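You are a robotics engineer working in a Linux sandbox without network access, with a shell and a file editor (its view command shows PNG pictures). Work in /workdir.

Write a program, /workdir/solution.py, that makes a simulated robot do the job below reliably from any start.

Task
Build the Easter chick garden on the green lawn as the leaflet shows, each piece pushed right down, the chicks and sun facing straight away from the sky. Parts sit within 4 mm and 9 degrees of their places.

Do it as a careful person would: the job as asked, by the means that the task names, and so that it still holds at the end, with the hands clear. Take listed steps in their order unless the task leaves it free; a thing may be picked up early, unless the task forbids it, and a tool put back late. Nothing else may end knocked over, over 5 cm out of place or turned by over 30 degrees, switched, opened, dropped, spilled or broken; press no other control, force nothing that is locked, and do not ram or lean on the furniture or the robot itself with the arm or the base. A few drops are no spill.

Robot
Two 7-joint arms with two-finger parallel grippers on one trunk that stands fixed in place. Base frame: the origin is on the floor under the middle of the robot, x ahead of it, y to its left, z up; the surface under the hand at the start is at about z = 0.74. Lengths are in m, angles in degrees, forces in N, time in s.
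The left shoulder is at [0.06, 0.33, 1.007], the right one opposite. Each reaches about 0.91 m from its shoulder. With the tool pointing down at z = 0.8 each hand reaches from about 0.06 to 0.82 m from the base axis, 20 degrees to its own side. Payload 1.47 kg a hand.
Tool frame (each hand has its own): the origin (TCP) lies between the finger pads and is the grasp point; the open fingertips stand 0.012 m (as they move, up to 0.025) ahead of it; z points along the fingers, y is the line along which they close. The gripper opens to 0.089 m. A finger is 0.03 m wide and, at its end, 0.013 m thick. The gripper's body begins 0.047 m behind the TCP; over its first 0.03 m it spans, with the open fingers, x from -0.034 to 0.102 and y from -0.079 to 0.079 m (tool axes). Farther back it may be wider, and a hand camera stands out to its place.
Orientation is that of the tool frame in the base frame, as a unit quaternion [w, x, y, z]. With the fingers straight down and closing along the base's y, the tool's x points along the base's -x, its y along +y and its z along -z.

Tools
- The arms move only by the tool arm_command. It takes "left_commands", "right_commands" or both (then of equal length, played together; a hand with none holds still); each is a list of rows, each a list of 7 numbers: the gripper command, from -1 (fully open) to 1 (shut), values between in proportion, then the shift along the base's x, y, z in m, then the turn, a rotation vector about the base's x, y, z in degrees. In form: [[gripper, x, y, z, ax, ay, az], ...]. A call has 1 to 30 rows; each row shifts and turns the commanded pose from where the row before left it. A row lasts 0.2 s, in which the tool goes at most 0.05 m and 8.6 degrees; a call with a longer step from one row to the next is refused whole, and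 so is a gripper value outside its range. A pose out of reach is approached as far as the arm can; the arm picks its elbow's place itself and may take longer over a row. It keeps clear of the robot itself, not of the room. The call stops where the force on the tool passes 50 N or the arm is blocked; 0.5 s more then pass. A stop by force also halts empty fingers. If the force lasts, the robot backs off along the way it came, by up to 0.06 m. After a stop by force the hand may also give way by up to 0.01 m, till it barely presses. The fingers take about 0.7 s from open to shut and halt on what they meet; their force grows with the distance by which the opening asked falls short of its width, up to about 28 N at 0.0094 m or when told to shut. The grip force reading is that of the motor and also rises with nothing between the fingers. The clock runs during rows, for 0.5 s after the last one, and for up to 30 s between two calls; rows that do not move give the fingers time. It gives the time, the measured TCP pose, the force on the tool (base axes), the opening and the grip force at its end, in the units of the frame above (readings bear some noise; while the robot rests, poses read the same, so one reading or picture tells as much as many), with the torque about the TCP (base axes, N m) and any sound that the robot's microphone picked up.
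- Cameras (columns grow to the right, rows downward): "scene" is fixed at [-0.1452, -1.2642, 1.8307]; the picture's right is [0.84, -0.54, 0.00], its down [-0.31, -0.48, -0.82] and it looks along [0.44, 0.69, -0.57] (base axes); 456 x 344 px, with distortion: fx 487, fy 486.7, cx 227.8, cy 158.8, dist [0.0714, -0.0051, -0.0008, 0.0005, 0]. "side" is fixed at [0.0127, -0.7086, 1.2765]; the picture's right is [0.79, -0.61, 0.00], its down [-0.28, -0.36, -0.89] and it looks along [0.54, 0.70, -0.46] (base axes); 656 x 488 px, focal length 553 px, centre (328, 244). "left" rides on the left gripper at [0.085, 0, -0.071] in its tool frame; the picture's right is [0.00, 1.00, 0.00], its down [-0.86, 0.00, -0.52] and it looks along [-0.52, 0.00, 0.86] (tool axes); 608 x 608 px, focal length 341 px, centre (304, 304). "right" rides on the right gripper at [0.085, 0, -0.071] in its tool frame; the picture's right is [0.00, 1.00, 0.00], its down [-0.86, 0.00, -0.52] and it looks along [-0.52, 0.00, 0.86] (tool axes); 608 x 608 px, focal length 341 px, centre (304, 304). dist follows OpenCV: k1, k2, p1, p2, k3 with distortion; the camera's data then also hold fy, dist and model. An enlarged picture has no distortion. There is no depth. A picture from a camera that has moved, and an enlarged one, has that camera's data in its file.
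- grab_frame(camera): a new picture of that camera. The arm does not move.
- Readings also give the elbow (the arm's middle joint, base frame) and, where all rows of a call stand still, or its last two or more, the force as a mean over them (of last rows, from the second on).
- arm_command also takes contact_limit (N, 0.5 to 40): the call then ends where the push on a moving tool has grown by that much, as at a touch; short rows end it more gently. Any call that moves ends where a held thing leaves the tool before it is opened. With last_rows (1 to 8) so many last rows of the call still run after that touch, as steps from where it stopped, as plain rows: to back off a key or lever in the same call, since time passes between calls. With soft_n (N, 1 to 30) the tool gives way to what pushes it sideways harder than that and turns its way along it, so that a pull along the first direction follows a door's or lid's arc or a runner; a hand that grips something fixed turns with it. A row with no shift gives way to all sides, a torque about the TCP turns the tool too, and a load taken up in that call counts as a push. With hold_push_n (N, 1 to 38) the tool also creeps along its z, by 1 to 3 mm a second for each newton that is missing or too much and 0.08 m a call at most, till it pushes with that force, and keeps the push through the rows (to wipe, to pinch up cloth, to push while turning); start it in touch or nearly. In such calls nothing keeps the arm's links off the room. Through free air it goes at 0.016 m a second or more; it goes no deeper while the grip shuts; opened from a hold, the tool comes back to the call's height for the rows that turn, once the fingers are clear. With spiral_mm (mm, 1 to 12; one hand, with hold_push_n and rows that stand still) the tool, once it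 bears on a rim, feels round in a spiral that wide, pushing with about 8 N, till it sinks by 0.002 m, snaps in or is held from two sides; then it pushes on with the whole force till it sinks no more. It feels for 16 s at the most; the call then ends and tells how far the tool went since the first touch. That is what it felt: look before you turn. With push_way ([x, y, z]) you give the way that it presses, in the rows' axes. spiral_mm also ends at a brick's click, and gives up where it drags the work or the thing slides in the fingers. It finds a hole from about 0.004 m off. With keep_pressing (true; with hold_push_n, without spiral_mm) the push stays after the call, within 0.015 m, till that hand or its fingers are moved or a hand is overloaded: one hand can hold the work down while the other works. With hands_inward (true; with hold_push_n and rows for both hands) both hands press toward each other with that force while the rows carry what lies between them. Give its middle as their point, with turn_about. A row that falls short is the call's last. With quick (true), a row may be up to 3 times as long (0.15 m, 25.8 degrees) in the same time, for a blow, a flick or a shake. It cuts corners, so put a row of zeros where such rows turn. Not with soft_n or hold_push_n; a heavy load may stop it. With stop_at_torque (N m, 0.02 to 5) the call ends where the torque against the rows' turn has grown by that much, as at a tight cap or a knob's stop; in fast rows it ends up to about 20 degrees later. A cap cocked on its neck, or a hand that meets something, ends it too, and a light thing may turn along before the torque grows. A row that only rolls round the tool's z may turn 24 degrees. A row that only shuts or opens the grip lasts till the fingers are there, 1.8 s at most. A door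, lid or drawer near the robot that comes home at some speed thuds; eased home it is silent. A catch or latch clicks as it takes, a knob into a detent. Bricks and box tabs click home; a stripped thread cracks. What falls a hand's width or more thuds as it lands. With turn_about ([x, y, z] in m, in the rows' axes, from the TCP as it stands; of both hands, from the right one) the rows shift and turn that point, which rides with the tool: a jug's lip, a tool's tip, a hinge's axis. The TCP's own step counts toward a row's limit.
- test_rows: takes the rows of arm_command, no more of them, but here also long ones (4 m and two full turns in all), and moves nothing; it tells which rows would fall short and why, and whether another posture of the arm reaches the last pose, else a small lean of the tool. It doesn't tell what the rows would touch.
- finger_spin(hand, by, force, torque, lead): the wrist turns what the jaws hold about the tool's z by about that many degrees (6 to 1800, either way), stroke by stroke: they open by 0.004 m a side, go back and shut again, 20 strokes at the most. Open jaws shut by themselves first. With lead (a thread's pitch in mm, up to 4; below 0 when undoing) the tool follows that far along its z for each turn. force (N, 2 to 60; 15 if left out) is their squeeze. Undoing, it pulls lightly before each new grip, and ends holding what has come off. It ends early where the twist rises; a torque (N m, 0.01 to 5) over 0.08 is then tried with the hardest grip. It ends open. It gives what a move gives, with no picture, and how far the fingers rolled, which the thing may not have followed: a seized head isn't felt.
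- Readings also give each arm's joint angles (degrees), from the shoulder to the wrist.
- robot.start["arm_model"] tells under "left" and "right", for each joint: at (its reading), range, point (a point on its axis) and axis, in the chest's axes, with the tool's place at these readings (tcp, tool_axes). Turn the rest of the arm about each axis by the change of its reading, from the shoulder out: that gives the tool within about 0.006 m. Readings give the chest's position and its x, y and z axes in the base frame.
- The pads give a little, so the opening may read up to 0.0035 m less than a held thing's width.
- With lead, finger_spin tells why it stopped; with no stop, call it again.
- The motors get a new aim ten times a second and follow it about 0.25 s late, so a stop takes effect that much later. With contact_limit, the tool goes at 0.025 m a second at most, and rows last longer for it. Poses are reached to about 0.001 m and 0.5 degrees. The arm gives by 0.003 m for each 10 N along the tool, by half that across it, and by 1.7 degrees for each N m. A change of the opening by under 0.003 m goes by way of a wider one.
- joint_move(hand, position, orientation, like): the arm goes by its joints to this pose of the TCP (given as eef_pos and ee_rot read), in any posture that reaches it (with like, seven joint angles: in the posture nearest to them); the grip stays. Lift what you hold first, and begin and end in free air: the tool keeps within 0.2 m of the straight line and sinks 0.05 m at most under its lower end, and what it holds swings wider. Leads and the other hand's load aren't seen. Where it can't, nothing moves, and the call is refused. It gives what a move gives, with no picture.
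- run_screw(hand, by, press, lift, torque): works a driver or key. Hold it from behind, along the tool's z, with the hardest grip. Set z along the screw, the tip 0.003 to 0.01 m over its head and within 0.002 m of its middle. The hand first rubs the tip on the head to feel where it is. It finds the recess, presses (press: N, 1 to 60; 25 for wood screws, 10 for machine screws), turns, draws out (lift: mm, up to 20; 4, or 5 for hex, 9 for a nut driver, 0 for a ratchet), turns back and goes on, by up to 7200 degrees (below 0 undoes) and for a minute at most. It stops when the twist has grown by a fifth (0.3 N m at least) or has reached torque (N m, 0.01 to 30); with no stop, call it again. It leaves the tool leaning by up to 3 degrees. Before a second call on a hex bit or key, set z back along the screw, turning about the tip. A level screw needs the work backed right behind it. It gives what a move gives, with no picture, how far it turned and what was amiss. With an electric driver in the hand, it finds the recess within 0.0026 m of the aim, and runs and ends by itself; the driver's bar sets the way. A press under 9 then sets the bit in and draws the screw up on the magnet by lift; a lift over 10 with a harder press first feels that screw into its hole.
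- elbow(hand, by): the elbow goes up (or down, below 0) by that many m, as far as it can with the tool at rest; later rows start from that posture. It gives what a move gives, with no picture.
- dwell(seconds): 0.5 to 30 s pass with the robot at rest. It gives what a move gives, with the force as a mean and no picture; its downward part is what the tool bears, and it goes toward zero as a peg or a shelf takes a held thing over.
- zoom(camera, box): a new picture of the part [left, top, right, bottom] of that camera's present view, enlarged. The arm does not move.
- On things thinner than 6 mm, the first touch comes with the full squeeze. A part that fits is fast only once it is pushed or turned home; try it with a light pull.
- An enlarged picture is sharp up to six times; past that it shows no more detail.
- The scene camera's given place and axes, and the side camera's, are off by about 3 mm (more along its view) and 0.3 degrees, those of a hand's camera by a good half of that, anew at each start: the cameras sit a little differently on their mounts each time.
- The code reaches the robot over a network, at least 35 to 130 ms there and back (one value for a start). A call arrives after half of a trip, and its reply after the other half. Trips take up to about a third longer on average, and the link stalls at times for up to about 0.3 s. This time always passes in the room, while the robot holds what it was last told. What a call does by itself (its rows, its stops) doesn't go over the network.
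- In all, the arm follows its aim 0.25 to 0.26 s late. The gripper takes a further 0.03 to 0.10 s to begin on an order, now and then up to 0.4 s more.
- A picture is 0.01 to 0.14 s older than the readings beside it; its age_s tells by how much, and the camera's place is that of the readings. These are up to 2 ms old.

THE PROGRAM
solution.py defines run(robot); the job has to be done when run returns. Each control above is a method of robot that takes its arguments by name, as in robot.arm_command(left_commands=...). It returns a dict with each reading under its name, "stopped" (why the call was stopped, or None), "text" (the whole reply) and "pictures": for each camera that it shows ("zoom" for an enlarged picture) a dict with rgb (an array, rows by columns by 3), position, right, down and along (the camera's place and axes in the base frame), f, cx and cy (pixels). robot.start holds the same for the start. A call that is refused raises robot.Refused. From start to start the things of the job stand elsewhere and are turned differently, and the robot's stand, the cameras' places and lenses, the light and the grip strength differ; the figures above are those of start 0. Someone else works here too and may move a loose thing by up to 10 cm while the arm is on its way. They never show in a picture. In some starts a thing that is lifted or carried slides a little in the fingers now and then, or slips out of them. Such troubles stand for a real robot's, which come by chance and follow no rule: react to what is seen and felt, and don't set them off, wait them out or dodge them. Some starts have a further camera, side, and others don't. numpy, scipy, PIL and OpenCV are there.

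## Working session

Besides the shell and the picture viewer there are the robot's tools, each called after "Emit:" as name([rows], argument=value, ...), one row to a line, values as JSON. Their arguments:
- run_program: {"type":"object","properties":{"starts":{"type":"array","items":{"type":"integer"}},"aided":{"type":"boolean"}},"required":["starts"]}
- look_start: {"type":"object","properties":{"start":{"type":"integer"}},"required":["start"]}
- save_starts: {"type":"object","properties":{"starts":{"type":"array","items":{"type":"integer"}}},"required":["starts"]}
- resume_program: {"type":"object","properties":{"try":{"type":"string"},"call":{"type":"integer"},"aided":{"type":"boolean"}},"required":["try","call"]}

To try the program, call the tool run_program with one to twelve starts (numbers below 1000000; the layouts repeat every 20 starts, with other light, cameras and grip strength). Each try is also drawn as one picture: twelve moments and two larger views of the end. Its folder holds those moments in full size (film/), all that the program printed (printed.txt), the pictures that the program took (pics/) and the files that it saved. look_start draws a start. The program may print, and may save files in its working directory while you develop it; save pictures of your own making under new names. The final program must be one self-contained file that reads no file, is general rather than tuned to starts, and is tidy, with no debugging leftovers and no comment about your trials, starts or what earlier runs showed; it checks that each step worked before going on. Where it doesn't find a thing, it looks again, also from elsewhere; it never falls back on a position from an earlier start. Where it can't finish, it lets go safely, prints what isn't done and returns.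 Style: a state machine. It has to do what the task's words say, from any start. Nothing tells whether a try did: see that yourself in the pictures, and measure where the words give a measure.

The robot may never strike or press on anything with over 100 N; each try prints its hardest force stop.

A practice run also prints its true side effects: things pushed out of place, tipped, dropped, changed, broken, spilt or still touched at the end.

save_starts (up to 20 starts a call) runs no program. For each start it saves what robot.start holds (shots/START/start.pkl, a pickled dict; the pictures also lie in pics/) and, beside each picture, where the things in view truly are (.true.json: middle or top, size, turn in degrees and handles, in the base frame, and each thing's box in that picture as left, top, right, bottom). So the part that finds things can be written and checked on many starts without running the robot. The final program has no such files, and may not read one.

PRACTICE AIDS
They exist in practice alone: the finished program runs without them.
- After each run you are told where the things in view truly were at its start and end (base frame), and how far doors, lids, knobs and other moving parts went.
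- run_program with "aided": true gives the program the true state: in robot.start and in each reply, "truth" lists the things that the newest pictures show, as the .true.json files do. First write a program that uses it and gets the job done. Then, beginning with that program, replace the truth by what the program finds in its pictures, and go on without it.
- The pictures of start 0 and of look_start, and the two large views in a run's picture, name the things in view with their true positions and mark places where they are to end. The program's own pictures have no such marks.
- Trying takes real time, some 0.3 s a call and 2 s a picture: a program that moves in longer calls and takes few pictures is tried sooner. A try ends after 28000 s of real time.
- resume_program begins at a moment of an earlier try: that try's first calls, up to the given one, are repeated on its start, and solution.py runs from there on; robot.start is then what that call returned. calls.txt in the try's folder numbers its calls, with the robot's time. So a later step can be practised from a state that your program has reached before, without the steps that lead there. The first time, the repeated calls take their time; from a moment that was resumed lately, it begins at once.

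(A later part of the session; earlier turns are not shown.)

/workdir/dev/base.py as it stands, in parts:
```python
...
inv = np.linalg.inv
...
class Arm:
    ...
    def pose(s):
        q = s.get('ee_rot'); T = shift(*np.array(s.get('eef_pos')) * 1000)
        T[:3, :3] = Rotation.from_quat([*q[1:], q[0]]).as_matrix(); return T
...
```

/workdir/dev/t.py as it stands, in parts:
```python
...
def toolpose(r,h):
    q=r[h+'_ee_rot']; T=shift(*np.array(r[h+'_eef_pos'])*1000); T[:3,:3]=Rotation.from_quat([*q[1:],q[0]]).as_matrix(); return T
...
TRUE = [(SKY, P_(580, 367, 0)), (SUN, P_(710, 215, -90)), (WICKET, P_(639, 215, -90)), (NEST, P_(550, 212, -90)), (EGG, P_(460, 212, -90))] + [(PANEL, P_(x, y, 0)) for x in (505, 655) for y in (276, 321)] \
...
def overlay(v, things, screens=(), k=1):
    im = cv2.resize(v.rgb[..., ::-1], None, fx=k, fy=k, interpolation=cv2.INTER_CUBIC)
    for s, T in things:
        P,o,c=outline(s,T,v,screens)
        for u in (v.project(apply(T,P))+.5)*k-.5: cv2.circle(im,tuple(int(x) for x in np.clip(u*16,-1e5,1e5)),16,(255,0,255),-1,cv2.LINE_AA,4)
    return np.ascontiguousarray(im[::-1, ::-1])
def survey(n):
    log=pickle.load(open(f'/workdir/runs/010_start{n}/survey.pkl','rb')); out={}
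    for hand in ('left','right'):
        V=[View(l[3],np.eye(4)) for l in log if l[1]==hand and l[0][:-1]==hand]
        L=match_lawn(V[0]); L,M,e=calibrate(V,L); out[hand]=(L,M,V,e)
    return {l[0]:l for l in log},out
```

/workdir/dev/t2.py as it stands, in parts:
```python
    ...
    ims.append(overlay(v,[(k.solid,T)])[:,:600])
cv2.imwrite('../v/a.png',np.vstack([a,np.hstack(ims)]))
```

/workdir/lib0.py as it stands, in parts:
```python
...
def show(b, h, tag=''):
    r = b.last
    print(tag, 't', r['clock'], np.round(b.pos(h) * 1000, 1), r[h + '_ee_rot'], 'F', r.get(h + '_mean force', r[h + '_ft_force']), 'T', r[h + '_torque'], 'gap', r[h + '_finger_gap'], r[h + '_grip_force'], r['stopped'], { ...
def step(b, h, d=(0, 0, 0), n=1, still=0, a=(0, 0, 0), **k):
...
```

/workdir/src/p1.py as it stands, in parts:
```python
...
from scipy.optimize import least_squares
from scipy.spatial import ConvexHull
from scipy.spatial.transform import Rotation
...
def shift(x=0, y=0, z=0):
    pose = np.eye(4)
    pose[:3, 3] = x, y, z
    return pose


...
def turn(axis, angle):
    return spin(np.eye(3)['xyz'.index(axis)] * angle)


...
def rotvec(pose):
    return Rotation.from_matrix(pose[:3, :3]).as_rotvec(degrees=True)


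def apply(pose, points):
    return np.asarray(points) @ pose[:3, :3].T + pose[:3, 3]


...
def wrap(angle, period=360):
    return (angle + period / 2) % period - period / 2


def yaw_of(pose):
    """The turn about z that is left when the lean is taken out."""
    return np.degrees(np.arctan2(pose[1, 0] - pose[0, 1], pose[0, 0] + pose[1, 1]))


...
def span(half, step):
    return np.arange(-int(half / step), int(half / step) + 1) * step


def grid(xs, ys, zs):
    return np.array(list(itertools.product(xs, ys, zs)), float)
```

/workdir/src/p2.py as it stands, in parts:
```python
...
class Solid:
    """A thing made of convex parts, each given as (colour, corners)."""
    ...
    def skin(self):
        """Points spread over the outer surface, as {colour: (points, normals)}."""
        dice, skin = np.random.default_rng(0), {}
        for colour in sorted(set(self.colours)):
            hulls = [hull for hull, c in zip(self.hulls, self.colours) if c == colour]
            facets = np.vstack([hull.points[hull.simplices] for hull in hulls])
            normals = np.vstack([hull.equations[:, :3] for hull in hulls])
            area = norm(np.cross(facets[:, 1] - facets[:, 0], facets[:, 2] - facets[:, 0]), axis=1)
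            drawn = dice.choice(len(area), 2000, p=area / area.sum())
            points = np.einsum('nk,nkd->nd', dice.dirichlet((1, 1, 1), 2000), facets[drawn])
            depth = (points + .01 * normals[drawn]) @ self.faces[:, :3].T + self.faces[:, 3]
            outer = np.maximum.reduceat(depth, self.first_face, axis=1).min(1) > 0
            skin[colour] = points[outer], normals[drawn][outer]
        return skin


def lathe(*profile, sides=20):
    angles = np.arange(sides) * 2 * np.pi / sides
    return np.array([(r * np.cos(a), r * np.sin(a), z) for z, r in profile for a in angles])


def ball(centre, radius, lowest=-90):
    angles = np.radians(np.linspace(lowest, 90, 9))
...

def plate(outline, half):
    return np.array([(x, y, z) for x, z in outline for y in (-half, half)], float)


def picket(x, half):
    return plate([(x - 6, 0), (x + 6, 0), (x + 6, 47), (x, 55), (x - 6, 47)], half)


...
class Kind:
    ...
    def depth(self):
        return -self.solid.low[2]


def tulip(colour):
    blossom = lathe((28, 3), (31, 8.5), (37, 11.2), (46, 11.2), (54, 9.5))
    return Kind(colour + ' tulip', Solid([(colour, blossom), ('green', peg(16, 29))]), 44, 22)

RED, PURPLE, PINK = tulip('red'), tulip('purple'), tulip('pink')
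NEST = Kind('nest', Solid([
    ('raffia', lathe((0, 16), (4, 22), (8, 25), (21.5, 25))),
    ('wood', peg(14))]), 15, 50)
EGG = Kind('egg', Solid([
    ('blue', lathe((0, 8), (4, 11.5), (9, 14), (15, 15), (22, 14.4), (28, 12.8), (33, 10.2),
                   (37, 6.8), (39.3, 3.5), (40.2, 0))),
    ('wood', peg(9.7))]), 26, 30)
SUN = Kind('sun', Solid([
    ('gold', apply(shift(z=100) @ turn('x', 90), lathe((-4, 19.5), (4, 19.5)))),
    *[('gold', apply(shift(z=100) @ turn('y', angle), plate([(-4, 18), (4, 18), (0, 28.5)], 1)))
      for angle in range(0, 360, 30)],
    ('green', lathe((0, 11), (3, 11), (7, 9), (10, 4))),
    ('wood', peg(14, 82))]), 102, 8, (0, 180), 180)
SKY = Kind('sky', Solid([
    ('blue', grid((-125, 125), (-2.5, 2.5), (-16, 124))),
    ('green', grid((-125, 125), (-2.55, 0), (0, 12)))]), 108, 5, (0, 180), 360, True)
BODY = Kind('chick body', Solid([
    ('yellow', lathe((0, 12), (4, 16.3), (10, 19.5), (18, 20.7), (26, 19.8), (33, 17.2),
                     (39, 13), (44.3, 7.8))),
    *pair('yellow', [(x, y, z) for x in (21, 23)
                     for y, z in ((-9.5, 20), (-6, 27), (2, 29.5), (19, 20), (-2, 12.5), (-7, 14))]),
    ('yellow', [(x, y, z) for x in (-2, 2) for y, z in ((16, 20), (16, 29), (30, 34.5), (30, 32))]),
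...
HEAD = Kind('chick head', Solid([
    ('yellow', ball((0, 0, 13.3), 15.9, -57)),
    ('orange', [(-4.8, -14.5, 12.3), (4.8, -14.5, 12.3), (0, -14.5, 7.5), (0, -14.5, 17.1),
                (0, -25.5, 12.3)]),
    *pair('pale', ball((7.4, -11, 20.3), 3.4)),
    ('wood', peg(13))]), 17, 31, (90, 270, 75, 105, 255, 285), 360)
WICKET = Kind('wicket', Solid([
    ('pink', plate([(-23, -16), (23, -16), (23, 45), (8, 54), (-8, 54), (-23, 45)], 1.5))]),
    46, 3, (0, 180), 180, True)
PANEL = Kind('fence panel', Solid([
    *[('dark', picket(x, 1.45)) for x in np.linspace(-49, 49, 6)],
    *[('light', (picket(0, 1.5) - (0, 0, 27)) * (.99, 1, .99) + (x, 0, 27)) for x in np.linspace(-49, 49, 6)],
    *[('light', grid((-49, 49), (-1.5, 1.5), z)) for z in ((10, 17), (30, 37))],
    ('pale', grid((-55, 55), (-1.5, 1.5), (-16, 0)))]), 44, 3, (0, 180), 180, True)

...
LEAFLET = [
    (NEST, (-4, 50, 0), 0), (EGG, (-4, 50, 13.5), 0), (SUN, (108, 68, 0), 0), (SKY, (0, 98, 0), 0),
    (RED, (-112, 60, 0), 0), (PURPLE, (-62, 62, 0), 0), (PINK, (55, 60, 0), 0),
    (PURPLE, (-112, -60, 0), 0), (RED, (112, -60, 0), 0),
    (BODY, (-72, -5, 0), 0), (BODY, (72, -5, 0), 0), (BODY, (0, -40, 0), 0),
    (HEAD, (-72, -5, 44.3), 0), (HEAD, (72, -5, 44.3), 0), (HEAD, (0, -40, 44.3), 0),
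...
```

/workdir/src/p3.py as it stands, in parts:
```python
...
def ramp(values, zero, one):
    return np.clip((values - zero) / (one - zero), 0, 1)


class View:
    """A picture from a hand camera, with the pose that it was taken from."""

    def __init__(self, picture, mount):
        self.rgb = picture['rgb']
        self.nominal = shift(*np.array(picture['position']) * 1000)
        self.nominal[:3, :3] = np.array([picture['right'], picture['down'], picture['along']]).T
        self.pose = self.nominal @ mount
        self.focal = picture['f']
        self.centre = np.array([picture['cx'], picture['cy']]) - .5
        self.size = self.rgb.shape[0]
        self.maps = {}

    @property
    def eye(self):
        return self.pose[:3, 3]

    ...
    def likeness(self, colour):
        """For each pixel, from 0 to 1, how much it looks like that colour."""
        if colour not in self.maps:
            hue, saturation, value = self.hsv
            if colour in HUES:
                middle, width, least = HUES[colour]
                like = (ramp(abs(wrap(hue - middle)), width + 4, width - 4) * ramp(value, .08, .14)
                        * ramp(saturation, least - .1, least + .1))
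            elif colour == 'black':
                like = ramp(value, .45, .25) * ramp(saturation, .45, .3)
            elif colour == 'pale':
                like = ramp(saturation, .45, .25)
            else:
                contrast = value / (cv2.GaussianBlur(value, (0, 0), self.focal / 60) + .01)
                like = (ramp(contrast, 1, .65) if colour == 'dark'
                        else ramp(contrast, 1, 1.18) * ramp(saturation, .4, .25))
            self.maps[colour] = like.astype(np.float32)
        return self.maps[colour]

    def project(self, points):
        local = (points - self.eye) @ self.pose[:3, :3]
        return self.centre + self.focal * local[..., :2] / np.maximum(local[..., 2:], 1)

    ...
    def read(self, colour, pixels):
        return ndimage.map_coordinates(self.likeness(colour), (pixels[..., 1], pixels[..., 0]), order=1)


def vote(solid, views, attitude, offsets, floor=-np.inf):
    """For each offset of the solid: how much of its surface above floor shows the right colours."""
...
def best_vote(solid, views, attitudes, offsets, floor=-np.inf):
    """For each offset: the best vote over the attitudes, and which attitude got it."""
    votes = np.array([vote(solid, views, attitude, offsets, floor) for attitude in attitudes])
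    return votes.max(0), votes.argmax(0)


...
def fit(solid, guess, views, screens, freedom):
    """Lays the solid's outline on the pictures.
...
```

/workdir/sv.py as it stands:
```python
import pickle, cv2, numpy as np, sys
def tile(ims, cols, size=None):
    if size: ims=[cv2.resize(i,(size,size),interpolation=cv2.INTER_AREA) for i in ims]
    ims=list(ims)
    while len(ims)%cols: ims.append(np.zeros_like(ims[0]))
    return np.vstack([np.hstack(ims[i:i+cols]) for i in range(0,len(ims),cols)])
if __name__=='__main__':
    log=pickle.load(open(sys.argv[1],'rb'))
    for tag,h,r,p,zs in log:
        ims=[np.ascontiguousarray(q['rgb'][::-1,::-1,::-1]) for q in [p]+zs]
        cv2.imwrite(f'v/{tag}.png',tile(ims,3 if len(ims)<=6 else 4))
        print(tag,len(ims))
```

View /workdir/v/a.png

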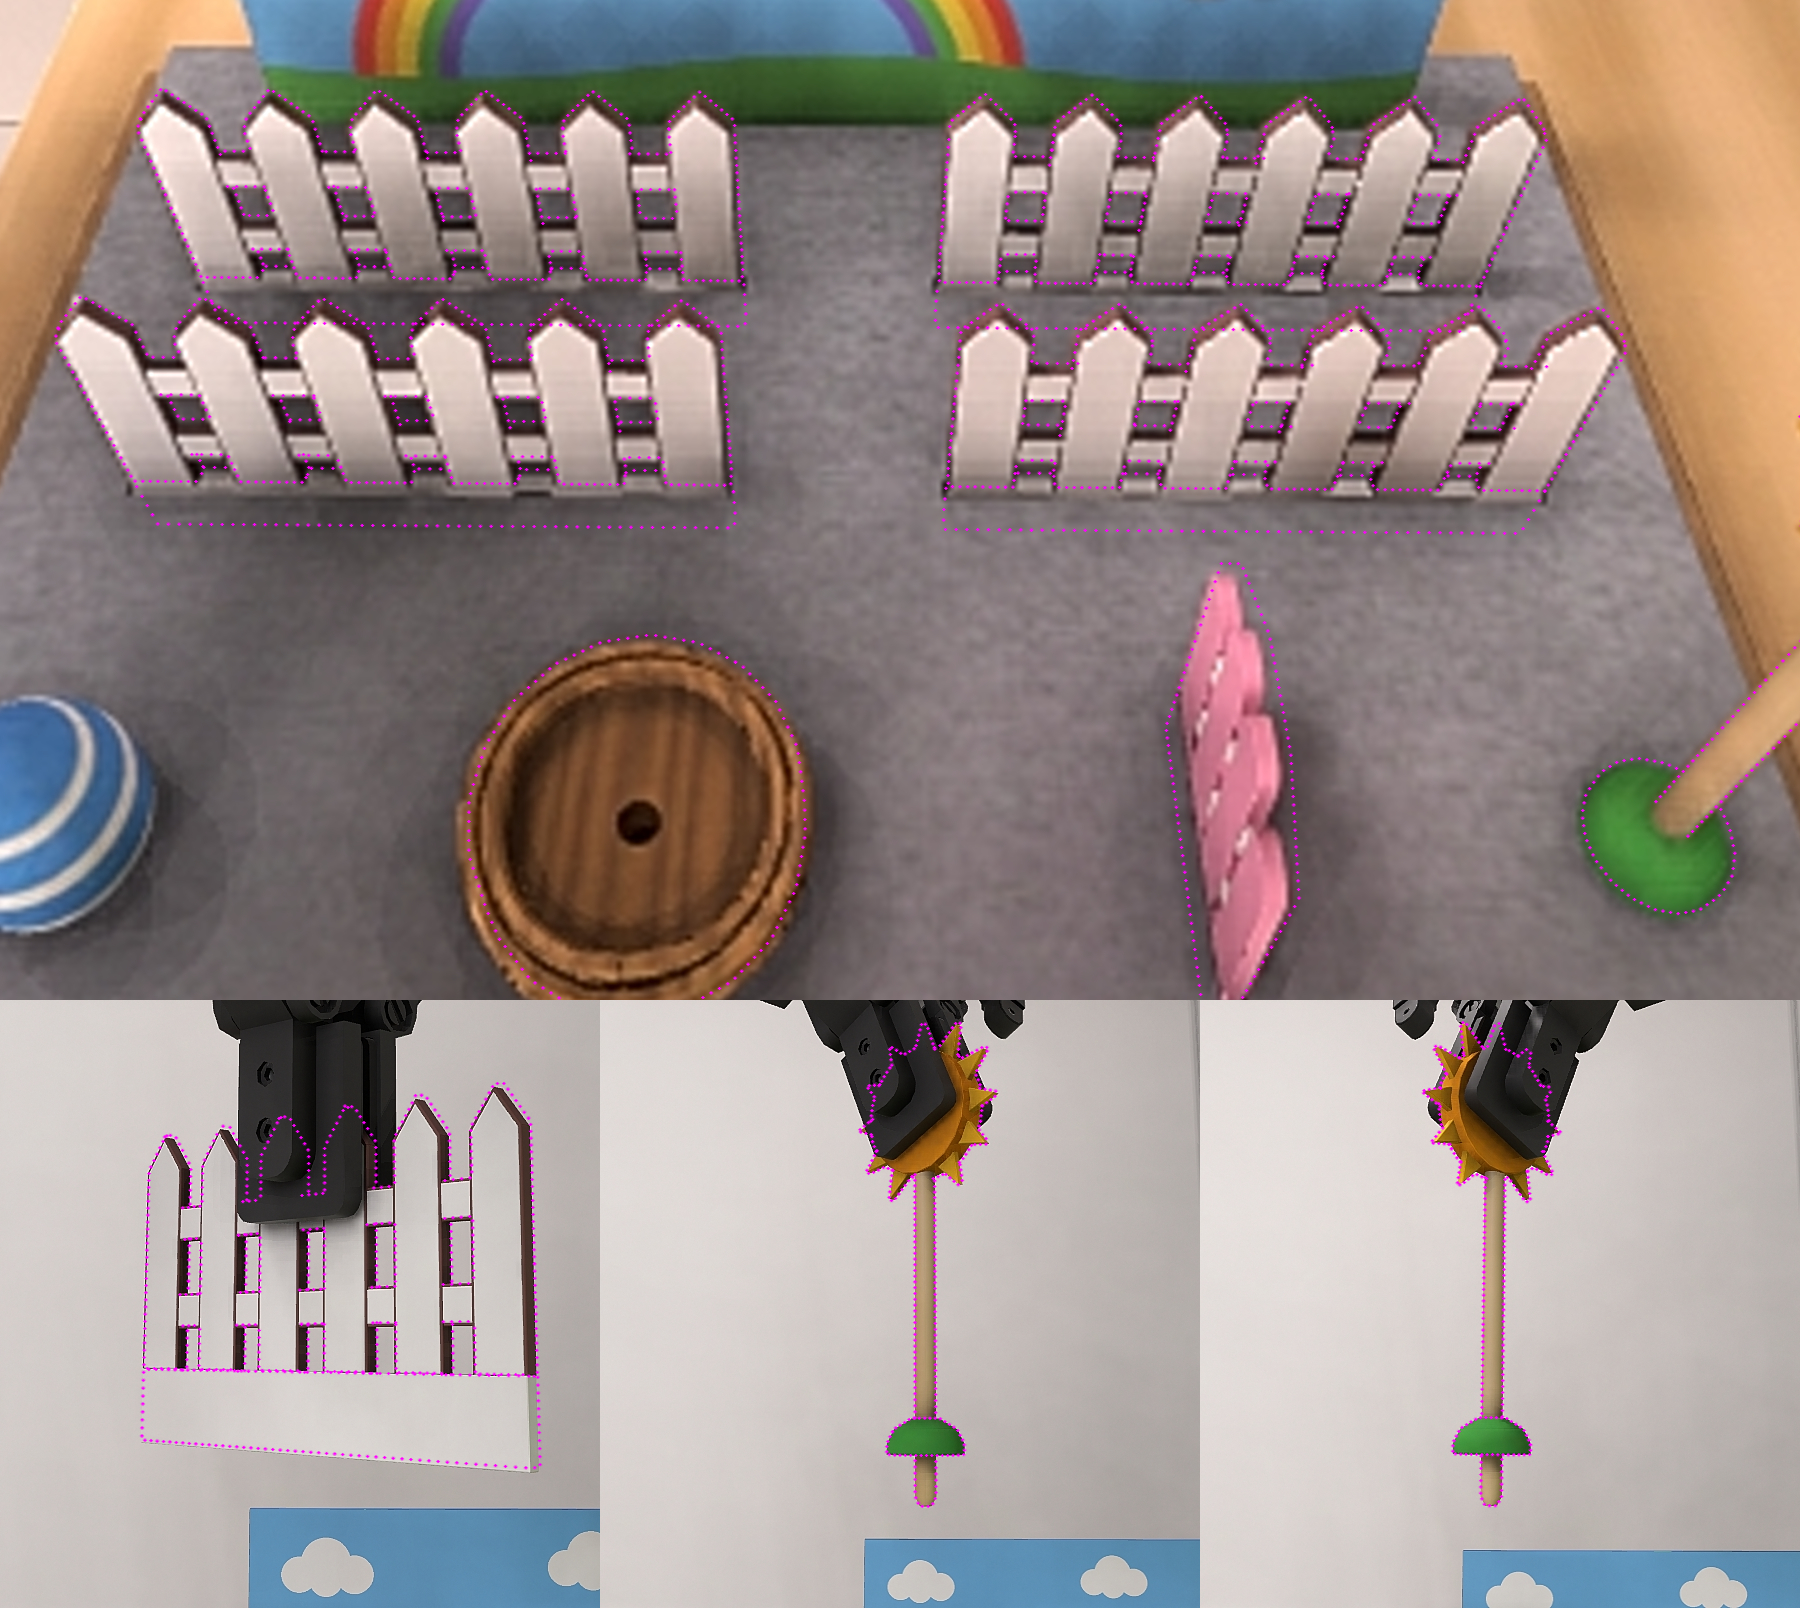

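```bash
cd /workdir/src && python - <<'E'
s=open('p2.py').read()
s=s.replace('''def plate(outline, half):
    return np.array([(x, y, z) for x, z in outline for y in (-half, half)], float)


def picket(x, half):
    return plate([(x - 6, 0), (x + 6, 0), (x + 6, 47), (x, 55), (x - 6, 47)], half)
''','''def plate(outline, faces):
    return np.array([(x, y, z) for x, z in outline for y in faces], float)


def pickets(colour, faces):
    return [(colour, plate([(x - 6, 1), (x + 6, 1), (x + 6, 47), (x, 55), (x - 6, 47)], faces))
            for x in np.linspace(-49, 49, 6)]
''')
s=s.replace("(0, 28.5)], 1)","(0, 28.5)], (-1, 1))").replace("(-23, 45)], 1.5)","(-23, 45)], (-1.5, 1.5))")
a=s.index("    *[('dark', picket"); b=s.index(", 44, 3, (0, 180), 180, True)")
s=s[:a]+"""    *pickets('dark', (-1.4, 1.4)), *pickets('light', (-1.5, -1.4)), *pickets('light', (1.4, 1.5)),
    *[('light', grid((-49, 49), (-1.5, 1.5), rail)) for rail in ((11, 18), (31, 38))],
    ('pale', grid((-55, 55), (-1.5, 1.5), (-16, 1)))])"""+s[b:]
s=s.replace("(8, 25), (21.5, 25)","(8, 25.5), (17, 25.5), (21, 23.5)")
s+='''# ---------------------------------------------------------------- the hands

def hand_boxes(gap):
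    """The gripper as boxes in the tool frame, each (low corner, high corner), the pads first."""
    half, tip = gap / 2, np.interp(gap, (30, 50, 70, 89), (25, 23.5, 19.5, 12))
    fingers = [((-16, half, tip - 39), (16, half + 6.5, tip)),
               ((-8, half, tip - 39), (8, half + 13, tip - 6)),
               ((-14, half, -47), (14, half + 32, tip - 39)),
               ((-7, 50, -88), (7, 87, -42))]
    boxes = [np.sort(np.array(box) * (1, side, 1), axis=0) for box in fingers for side in (-1, 1)]
    return np.array(boxes + [((-26, -50, -150), (26, 50, -47)), ((-38, -50, -260), (38, 50, -75)),
                             ((-57, -30, -119), (-32, 30, -82)), ((30, -13, -99), (111, 13, -65))])


def hand_solid(gap, count=None):
    return Solid([('black', grid(*box.T)) for box in hand_boxes(gap)[:count]])


'''
open('p2.py','w').write(s)
s=open('p3.py').read()
s=s.replace("ramp(contrast, 1, .65)","ramp(contrast, .8, .5)")
open('p3.py','w').write(s)
E
cd ../dev && cat > t3.py <<'E'
from t import *
ims=[]
J=dict(egg=(EGG,'left',(135,45),0),panel=(PANEL,'left',(225,135),0),sun=(SUN,'left',(135,45),-25),tulip=(PURPLE,'right',(-135,-45),0),head=(HEAD,'right',(-135,-45),0),body=(BODY,'right',(-135,-45),0))
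for n in (20,21,22,23):
    log,c=survey(n)
    for name,(k,h,hs,pitch) in J.items():
        V=[];S={};sh=[];H_=[]
        for hd in hs:
            tag,o,r,p,zs=log[f'{name} {hd}']; v=View(zs[0],c[o][1]); H=toolpose(r,h); gap=r[h+'_finger_gap']*1000
            v.pose=inv(H)@v.pose; V.append(v); H_.append(H)
        G=turn('y',180)@shift(z=-14)@turn('y',pitch)@shift(z=1-k.grip_height)@turn('z',0 if k.closing[0]==0 else -90)
        hand=hand_solid(gap); pads=hand_solid(gap,4)
        for v,H in zip(V,H_):
            P,s=fit(pads,np.eye(4),[v],lambda v:[(k.solid,G)],(3,3,3,.01,.01,.01))
            sh.append((P[:3,3]@v.pose[:3,:2]).round(2).tolist()+[round(s,2)]); 
            v.pose=inv(P)@v.pose
        t0=time.time()
        atts=[shift(z=14)@turn('y',a)@shift(z=-14)@G for a in span(40,4)]; offs=grid(span(12,1.5),[0],span(12,1.5))
        sc,wh=best_vote(k.solid,V,atts,offs); i=sc.argmax(); G1=shift(*offs[i])@atts[wh[i]]
        F,s=fit(k.solid,G1,V,lambda v:[(hand,np.eye(4))],(5,.2,5,.3,10,.3) if k.flat else (5,5,5,10,10,10)); D=inv(G)@F; D1=inv(G)@G1
        print(n,f'{name:6s}',sh,'vote',D1[:3,3],rotvec(D1).round(),sc.max().round(2),'fit',D[:3,3],rotvec(D),round(s,2),round(time.time()-t0,1))
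        if n==21: ims+=[overlay(v,[(pads,np.eye(4))],[(k.solid,F)])//2+overlay(v,[(k.solid,F)],[(hand,np.eye(4))])//2 for v in V]
cv2.imwrite('../v/a.png',tile(ims,4,480))
E
python t3.py
```

```text
20 egg    [[0.09, 0.95, np.float64(0.95)], [-0.16, 1.21, np.float64(0.93)]] vote [0. 0. 0.] [0. 0. 0.] 0.7 fit [-0.2  -0.62  0.22] [-2.81 -1.5  -0.02] 0.88 0.2
20 panel  [[-0.35, 1.92, np.float64(0.72)], [0.07, 2.14, np.float64(0.7)]] vote [-0.  0. -3.] [0. 0. 0.] 0.68 fit [-0.02 -0.12 -0.72] [0.01 0.06 0.27] 0.63 0.7
20 sun    [[-0.27, 2.96, np.float64(0.61)], [-0.27, 1.92, np.float64(0.5)]] vote [0. 0. 0.] [ 0. -0.  0.] 0.71 fit [ 0.34  0.43 -1.55] [ 0.3  -0.21  1.39] 0.92 0.3
20 tulip  [[-0.39, -1.33, np.float64(0.99)], [-0.34, -1.31, np.float64(0.96)]] vote [1.5 0.  0.1] [ 0. -4.  0.] 0.68 fit [ 0.8  -0.18  2.57] [-0.82 -1.04 -2.35] 1.0 0.2
20 head   [[-0.42, -1.21, np.float64(0.7)], [-0.4, -1.31, np.float64(0.77)]] vote [0. 0. 0.] [0. 0. 0.] 0.8 fit [-0.01 -0.15  0.14] [ 1.8  -0.33  0.01] 0.94 0.4
20 body   [[-0.46, -0.57, np.float64(0.91)], [-0.14, -0.99, np.float64(0.81)]] vote [-0. -0.  0.] [0. 0. 0.] 0.76 fit [ 0.03 -0.5  -0.28] [ 0.34 -0.37  2.85] 0.96 0.3
21 egg    [[0.1, 0.37, np.float64(0.96)], [-0.24, 0.4, np.float64(0.97)]] vote [0. 0. 0.] [0. 0. 0.] 0.71 fit [-0.15 -0.09 -1.14] [-0.42 -1.08 -0.01] 0.88 0.2
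21 panel  [[-0.53, 1.28, np.float64(0.69)], [0.09, 1.78, np.float64(0.75)]] vote [-0.   0.  -1.5] [0. 0. 0.] 0.69 fit [-0.01 -0.16 -0.9 ] [0.01 0.06 0.1 ] 0.65 0.6
21 sun    [[0.43, 3.0, np.float64(0.54)], [-0.08, 1.25, np.float64(0.55)]] vote [-0.63  0.   -1.36] [ 0. -0.  0.] 0.72 fit [-0.88 -0.37 -2.24] [0.12 0.26 0.92] 0.91 0.4
21 tulip  [[-0.46, -0.86, np.float64(0.99)], [-0.38, -0.54, np.float64(1.0)]] vote [-0.   0.  -1.5] [0. 0. 0.] 0.69 fit [-0.05 -0.28  2.14] [-0.9  -0.65 -1.36] 0.99 0.2
21 head   [[-0.74, -0.74, np.float64(0.96)], [-0.59, -0.75, np.float64(0.9)]] vote [0. 0. 0.] [0. 0. 0.] 0.77 fit [-0.19  0.01  0.76] [1.31 0.61 0.16] 0.96 0.4
21 body   [[-0.62, -0.31, np.float64(0.95)], [-0.22, -0.22, np.float64(0.93)]] vote [-0. -0.  0.] [0. 0. 0.] 0.76 fit [-0.05 -0.77 -0.06] [-0.08 -0.19 -4.46] 0.97 0.3
22 egg    [[0.42, -0.82, np.float64(0.96)], [0.25, -0.42, np.float64(0.95)]] vote [-3.45  0.    1.51] [  0. -20.   0.] 0.71 fit [-0.92 -0.07  1.28] [-0.33 -1.62 -3.3 ] 0.89 0.2
22 panel  [[0.37, 2.18, np.float64(0.77)], [0.43, 0.76, np.float64(0.7)]] vote [-0.   0.  -1.5] [0. 0. 0.] 0.67 fit [ 0.19 -0.1  -1.86] [-0.05  0.01  0.05] 0.57 0.7
22 sun    [[0.94, 1.87, np.float64(0.69)], [0.11, 1.19, np.float64(0.61)]] vote [ 0.73  0.   -1.99] [ 0. -0.  0.] 0.7 fit [ 0.59  0.04 -1.89] [ 0.09 -0.33  1.04] 0.92 0.4
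22 tulip  [[-0.37, -0.99, np.float64(0.99)], [-0.05, -0.86, np.float64(0.96)]] vote [-0.  0.  0.] [0. 0. 0.] 0.72 fit [-0.34  0.02 -0.3 ] [-0.19 -0.53 -2.23] 0.99 0.2
22 head   [[-0.26, -1.46, np.float64(0.8)], [-0.19, -1.33, np.float64(0.8)]] vote [-0.  -1.5  0. ] [0. 0. 0.] 0.81 fit [-0.1  -1.15  0.19] [ 1.71  0.   -0.26] 0.93 0.4
22 body   [[-0.58, -0.41, np.float64(0.93)], [-0.08, -0.58, np.float64(0.94)]] vote [-0.   -0.1   0.06] [-4.  0.  0.] 0.74 fit [-0.33 -0.94  1.04] [-0.02  0.46 -1.06] 0.96 0.3
23 egg    [[0.58, 0.99, np.float64(0.96)], [0.14, 1.19, np.float64(0.98)]] vote [0.24 0.   0.06] [ 0. -4.  0.] 0.69 fit [ 0.34 -0.72 -0.25] [-2.91 -1.93  1.15] 0.89 0.2
23 panel  [[0.13, 2.15, np.float64(0.7)], [0.49, 2.44, np.float64(0.71)]] vote [-0.   0.  -1.5] [0. 0. 0.] 0.68 fit [ 0.19 -0.12 -1.43] [0.   0.31 0.06] 0.65 0.7
23 sun    [[1.57, 4.47, np.float64(0.55)], [0.44, 2.0, np.float64(0.41)]] vote [-1.27  0.   -2.72] [ 0. -0.  0.] 0.66 fit [ 0.03 -0.72 -2.97] [ 0.06 -0.1   1.17] 0.78 0.4
23 tulip  [[-0.18, -1.46, np.float64(0.99)], [0.07, -0.97, np.float64(0.96)]] vote [-0.  0.  0.] [0. 0. 0.] 0.72 fit [-0.44 -0.26  0.56] [-0.44 -0.63 -4.04] 1.0 0.2
23 head   [[0.12, -0.82, np.float64(0.77)], [0.33, -1.03, np.float64(0.75)]] vote [-0.  -1.5  0. ] [0. 0. 0.] 0.79 fit [-0.26 -0.72  0.26] [ 1.89  1.31 -0.08] 0.94 0.4
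23 body   [[-0.02, -0.47, np.float64(0.92)], [0.4, -0.16, np.float64(0.89)]] vote [-0. -0.  0.] [0. 0. 0.] 0.77 fit [-0.11 -0.72  0.28] [ 0.33 -0.09 -1.56] 0.96 0.4
```

View /workdir/v/a.png

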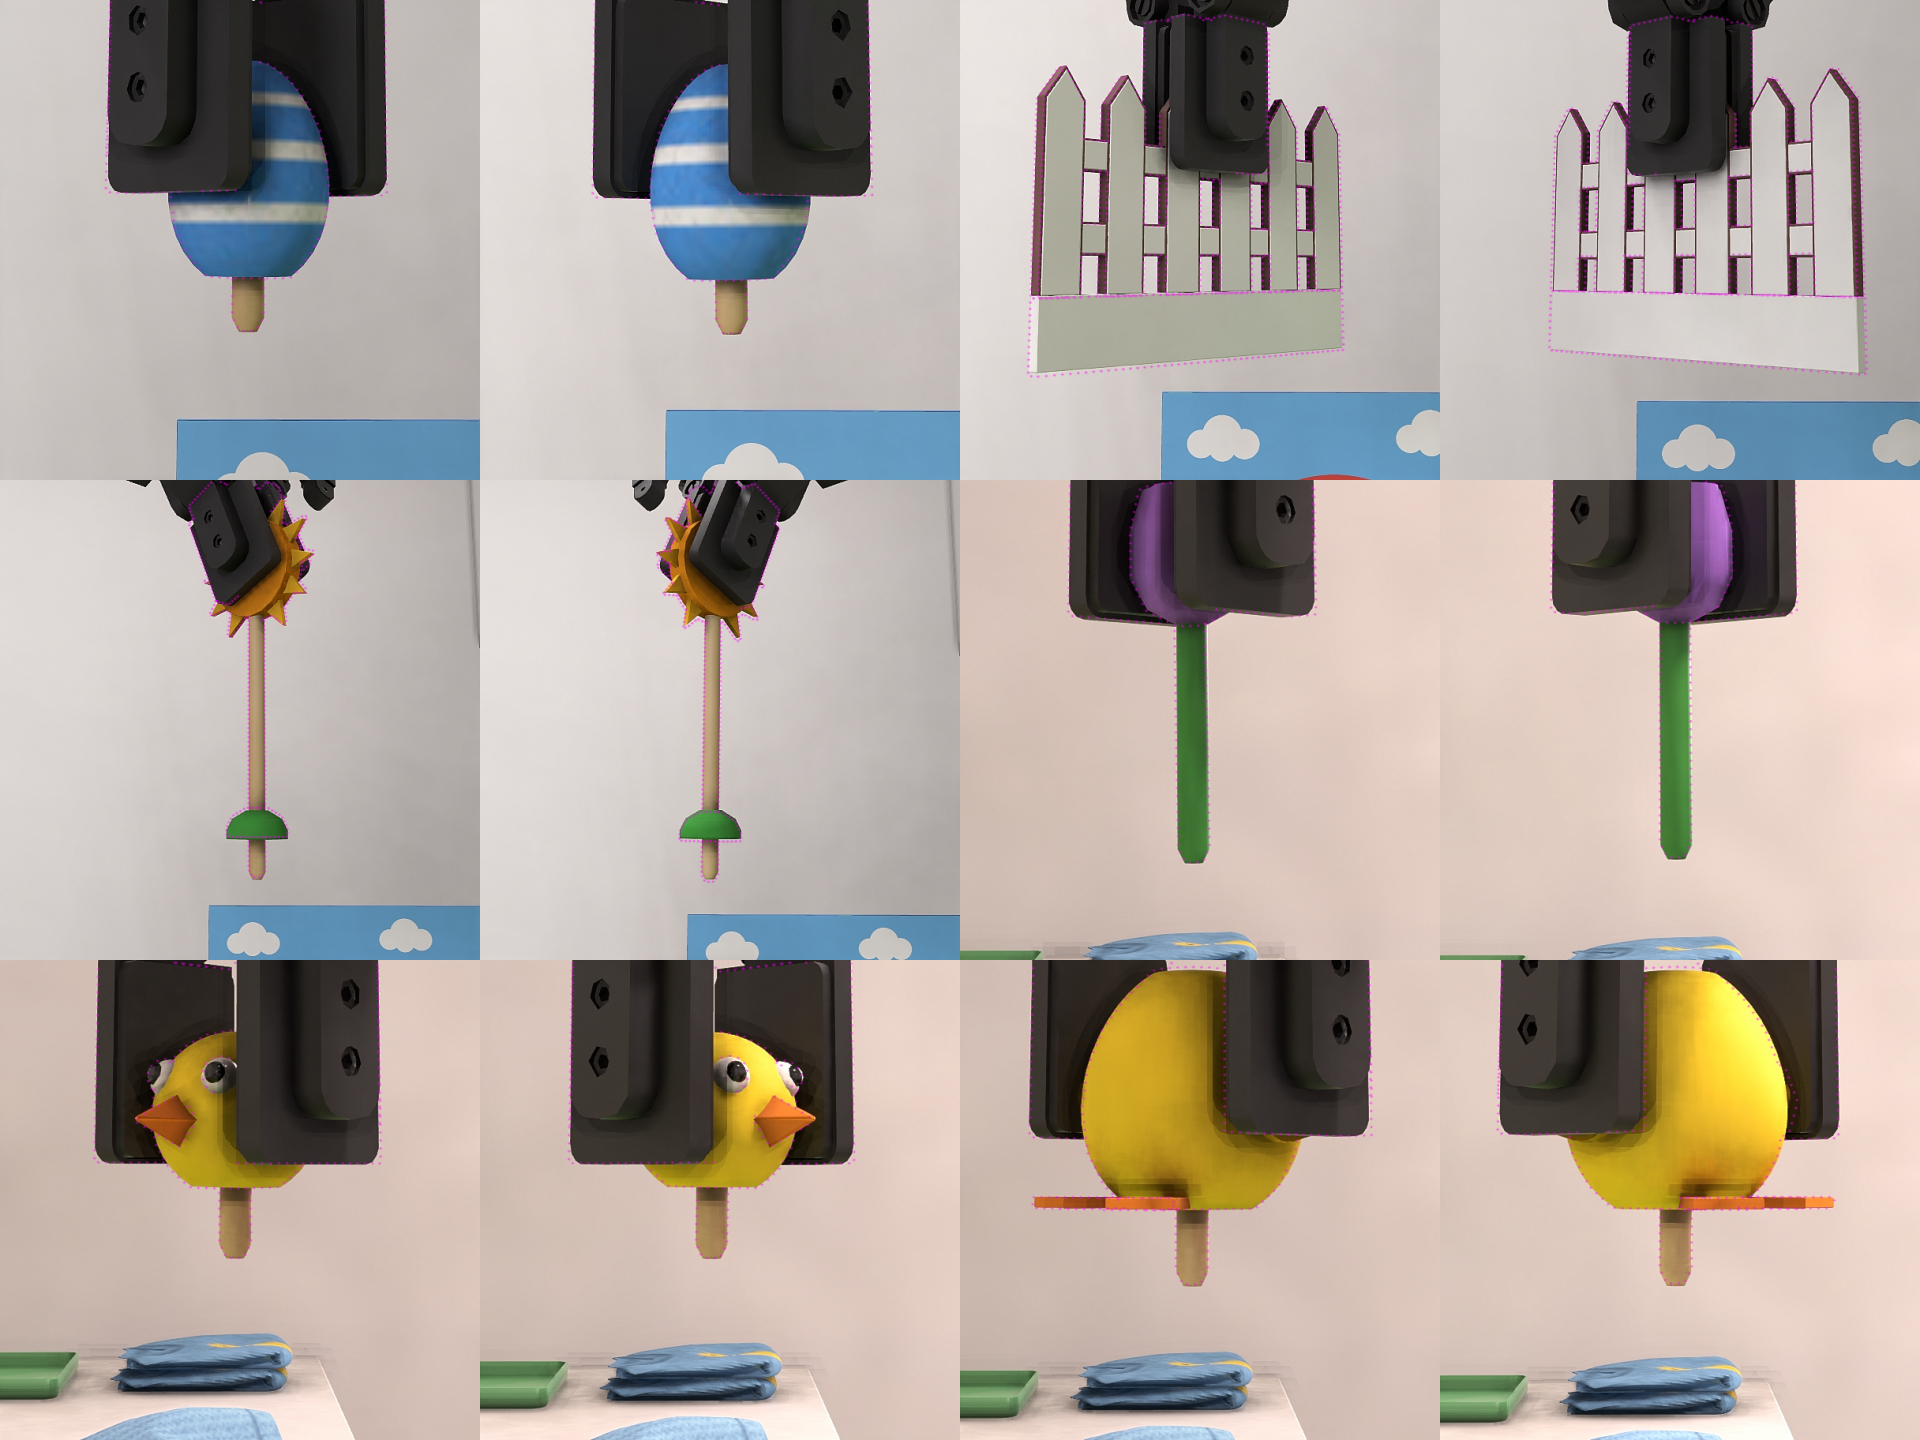

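```bash
cd /workdir/src && cat > p4.py <<'E'
# ---------------------------------------------------------------- finding pieces

TABLE = np.arange(260, 830, 4.), np.arange(-560, 560, 4.)   # where the arms can get at things
GROUND = Solid([('', grid((-400, 400), (-400, 400), (-40, 0)))])
STANDING = 5, 5, 2, 1, 1, 10                                # freedom of a piece in its hole


@dataclass(eq=False)
class Piece:
    kind: Kind
    pose: np.ndarray
    support: float = 0

    @property
    def points(self):
        return apply(self.pose, self.kind.solid.cloud)

    def overlaps(self, other):
        return cKDTree(self.points).query(other.points)[0].min() < 3


def yaws(kind, half=180):
    """Turns about z, fine enough for a vote."""
    if not kind.period:
        return [np.eye(4)]
    step = np.clip(200 / kind.solid.high[0], 2, 10)
    return [turn('z', angle) for angle in span(min(half, kind.period / 2), step)]


def locate(kind, guess, views, others, slack=6):
    """The piece that stands about where it was guessed."""
    attitudes = [guess @ yaw for yaw in yaws(kind, 10 if kind.flat else 180)]
    offsets = grid(span(slack, 1.5), span(slack, 1.5), [0])
    votes, which = best_vote(kind.solid, views, attitudes, offsets, floor=0)
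    guess = shift(*offsets[votes.argmax()]) @ attitudes[which[votes.argmax()]]
    screens = [(other.kind.solid, other.pose) for other in others
               if norm(other.pose[:3, 3] - guess[:3, 3]) < 200] + [(GROUND, guess)]
    return Piece(kind, *fit(kind.solid, guess, views, lambda view: screens + view.screens, STANDING))


def search(kind, views, level, others, count):
    """Up to count pieces of a kind that stand at that level, besides the others."""
    cells = grid(*TABLE, [level])
    middles = cells + (0, 0, kind.grip_height)
    shown, seen = np.zeros(len(cells)), np.zeros(len(cells))
    for view in views:
        pixels = view.project(middles)
        inside = view.inside(pixels)
        near = cv2.dilate(view.likeness(kind.colour), np.ones((int(view.focal / 50),) * 2))
        shown[inside] += near[tuple(pixels[inside].astype(int).T[::-1])] > .5
        seen += inside
    free = (shown >= 2) & (shown >= .5 * seen)
    for other in others:
        free[free] = cKDTree(other.points[:, :2]).query(cells[free, :2])[0] > 8
    attitudes = yaws(kind)
    votes, which = np.zeros(len(cells)), np.zeros(len(cells), int)
    votes[free], which[free] = best_vote(kind.solid, views, attitudes, cells[free], floor=0)
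    peaks = votes - .7 * ndimage.gaussian_filter(votes.reshape(len(TABLE[0]), -1), 4).ravel()
    candidates = []
    while len(candidates) < 2 * count + 3 and peaks.max() > .12:
        best = peaks.argmax()
        peaks[norm(cells - cells[best], axis=1) < 15] = 0
        candidates.append(locate(kind, shift(*cells[best]) @ attitudes[which[best]], views, others))
    found = []
    for piece in sorted(candidates, key=lambda piece: -piece.support):
        if DEBUG: print('      ', kind.name, piece.pose[:3, 3], round(yaw_of(piece.pose)), round(piece.support, 2), vote(kind.solid, views, piece.pose, np.zeros((1, 3)), 0), free.sum())
        if piece.support > .3 and not any(piece.overlaps(other) for other in found + others):
            found.append(piece)
    return found[:count]


E
python - <<'E'
s=open('p1.py').read()
s=s.replace("import ConvexHull","import ConvexHull, cKDTree")
open('p1.py','w').write(s)
s=open('p2.py').read()
s=s.replace('''        return skin

''','''        return skin

    @cached_property
    def cloud(self):
        """The outer surface, thinned to a point every few mm."""
        points = np.vstack([self.corners] + [points for points, _ in self.skin.values()])
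        return points[np.unique((points / 4).round(), axis=0, return_index=True)[1]]

''',1)
s=s.replace('''        return -self.solid.low[2]
''','''        return -self.solid.low[2]

    @property
    def colour(self):
        return self.solid.colours[0]
''')
s=s.replace("*pickets('dark', (-1.4, 1.4)), *pickets('light', (-1.5, -1.4)), *pickets('light', (1.4, 1.5)),","*pickets('light', (-1.5, -1.4)), *pickets('light', (1.4, 1.5)), *pickets('dark', (-1.4, 1.4)),")
open('p2.py','w').write(s)
s=open('p3.py').read()
s=s.replace("def __init__(self, picture, mount):","def __init__(self, picture, mount, screens=()):").replace("        self.maps = {}\n","        self.screens = list(screens)\n        self.maps = {}\n")
open('p3.py','w').write(s)
E
cd ../dev && cat > t4.py <<'E'
import t
from t import *
for n in map(int,sys.argv[1:]):
    log,c=survey(n); t.DEBUG=n==20
    V=[]
    for h in c:
        for tag in 'ABCDEF':
            l=log[h+tag]; V.append(View(l[3],c[h][1],[(hand_solid(89),toolpose(l[2],h))]))
    others=[]
    for k in (SKY,BODY,HEAD,SUN,NEST,EGG,WICKET,RED,PURPLE,PINK,PANEL):
        t0=time.time(); cnt=sum(k is x for x,_,_ in LEAFLET); F=search(k,V,767.5,others,cnt); others+=F
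        out=[]
        for p in F:
            D=min((inv(T)@p.pose for k2,T in TRUE if k2 is k),key=lambda D:norm(D[:3,3])); out.append(f'{D[:3,3].round(1)} {wrap(yaw_of(D),k.period) if k.period else 0:.1f} s{p.support:.2f}')
        print(n,k.name,len(F),cnt,round(time.time()-t0,1),' | '.join(out))
E
python t4.py 20 22
```

```text
       sky [576.  368.  767.5] -178 0 [0.76] 1776
       sky [637.5 394.5 767.5] -146 0 [0.58] 1776
       sky [717.5 390.  767.5] -162 0 [0.45] 1776
       sky [594.5 396.  767.5] -164 0 [0.59] 1776
       sky [580.5 393.  767.5] -166 0 [0.6] 1776
20 sky 0 1 17.5 
       chick body [ 566.5 -265.5  767.5] -139 0 [0.66] 1050
       chick body [ 669.5 -264.   767.5] -87 0 [0.54] 1050
       chick body [ 471.  -262.   767.5] -70 0 [0.48] 1050
       chick body [ 554.  -260.5  767.5] 130 0 [0.42] 1050
       chick body [ 567.  -254.   767.5] -104 0 [0.53] 1050
       chick body [ 575.5 -254.   767.5] -157 0 [0.48] 1050
       chick body [ 577.5 -238.   767.5] -104 0 [0.36] 1050
       chick body [ 468.  -258.   767.5] -113 0 [0.45] 1050
       chick body [ 668.  -254.   767.5] -113 0 [0.4] 1050
20 chick body 0 3 6.6 
       chick head [ 669.5 -340.   767.5] -140 0 [0.81] 1072
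       chick head [ 569.5 -341.5  767.5] -80 0 [0.76] 1072
       chick head [ 469.5 -340.   767.5] -120 0 [0.73] 1072
       chick head [ 559.  -271.5  767.5] -70 0 [0.63] 1072
       chick head [ 746.5 -542.   767.5] -150 0 [0.44] 1072
       chick head [ 557.5 -266.   767.5] -80 0 [0.61] 1072
       chick head [ 488.  -264.   767.5] 100 0 [0.56] 1072
       chick head [ 675.5 -346.   767.5] 0 0 [0.6] 1072
       chick head [ 714.5 -530.5  767.5] -160 0 [0.43] 1072
20 chick head 0 3 7.4 
       sun [ 534.  -179.5  767.5] 77 0 [0.67] 88
       sun [709.5 214.5 767.5] -112 0 [0.59] 88
       sun [713.5 226.  767.5] 63 0 [0.37] 88
       sun [709.  206.  767.5] 49 0 [0.33] 88
       sun [ 643.  -534.   767.5] 98 0 [0.18] 88
20 sun 0 1 2.4 
       nest [549.5 212.  767.5] 0 0 [0.9] 1262
       nest [544.  230.  767.5] 0 0 [0.67] 1262
       nest [554.  222.  767.5] 0 0 [0.74] 1262
       nest [538.  211.  767.5] 0 0 [0.74] 1262
       nest [534.  218.  767.5] 0 0 [0.64] 1262
20 nest 0 1 0.4 
       egg [457.  211.5 767.5] 0 0 [0.75] 2844
       egg [700.  392.5 767.5] 0 0 [0.75] 2844
       egg [466.  388.5 767.5] 0 0 [0.71] 2844
       egg [702.5 402.5 767.5] 0 0 [0.77] 2844
       egg [462.5 394.  767.5] 0 0 [0.7] 2844
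20 egg 0 1 0.4 
       wicket [637.  214.5 767.5] 87 0 [0.72] 245
       wicket [636.  203.  767.5] 78 0 [0.56] 245
       wicket [ 716.  -420.   767.5] -78 0 [0.52] 245
       wicket [638.5 226.  767.5] 87 0 [0.58] 245
       wicket [ 707.  -414.   767.5] -52 0 [0.54] 245
20 wicket 0 1 0.5 
       red tulip [ 641.5 -405.5  767.5] 0 0 [0.68] 231
       red tulip [ 456.  -405.5  767.5] 0 0 [0.59] 231
       red tulip [ 645.  -414.   767.5] 0 0 [0.44] 231
       red tulip [601.5 370.  767.5] 0 0 [0.26] 231
       red tulip [489.5 364.  767.5] 0 0 [0.2] 231
       red tulip [ 638.5 -394.   767.5] 0 0 [0.41] 231
       red tulip [598.  362.  767.5] 0 0 [0.33] 231
20 red tulip 0 2 0.5 
       purple tulip [ 580.  -405.5  767.5] 0 0 [0.68] 162
       purple tulip [ 517.5 -405.5  767.5] 0 0 [0.65] 162
       purple tulip [ 580.  -414.   767.5] 0 0 [0.39] 162
       purple tulip [ 516.  -414.   767.5] 0 0 [0.36] 162
       purple tulip [ 518.5 -394.   767.5] 0 0 [0.38] 162
       purple tulip [ 578.5 -394.   767.5] 0 0 [0.4] 162
20 purple tulip 0 2 0.4 
       pink tulip [ 704.  -405.5  767.5] 0 0 [0.71] 240
       pink tulip [ 834.  -263.   767.5] 0 0 [0.37] 240
       pink tulip [ 707.5 -414.   767.5] 0 0 [0.45] 240
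       pink tulip [632.  212.  767.5] 0 0 [0.33] 240
       pink tulip [601.5 374.5 767.5] 0 0 [0.27] 240
20 pink tulip 0 1 0.3 
       fence panel [270.  383.5 767.5] 33 0 [0.59] 5716
       fence panel [308.5 326.  767.5] 55 0 [0.6] 5716
       fence panel [561.5 277.5 767.5] 0 0 [0.67] 5716
       fence panel [279.5 440.5 767.5] 55 0 [0.58] 5716
       fence panel [566.  321.5 767.5] 0 0 [0.68] 5716
       fence panel [270.  335.5 767.5] 47 0 [0.61] 5716
       fence panel [349.5 519.  767.5] 29 0 [0.56] 5716
       fence panel [394.  482.  767.5] 18 0 [0.54] 5716
       fence panel [493.  338.  767.5] 18 0 [0.62] 5716
       fence panel [526.5 348.5 767.5] 7 0 [0.61] 5716
       fence panel [ 359.5 -202.5  767.5] 80 0 [0.57] 5716
20 fence panel 0 4 24.7 
22 sky 0 1 20.9 
22 chick body 0 3 10.3 
22 chick head 0 3 9.8 
22 sun 0 1 3.5 
22 nest 0 1 0.5 
22 egg 0 1 0.5 
22 wicket 0 1 0.6 
22 red tulip 0 2 0.5 
22 purple tulip 0 2 0.5 
22 pink tulip 0 1 0.4 
22 fence panel 0 4 23.9 
```

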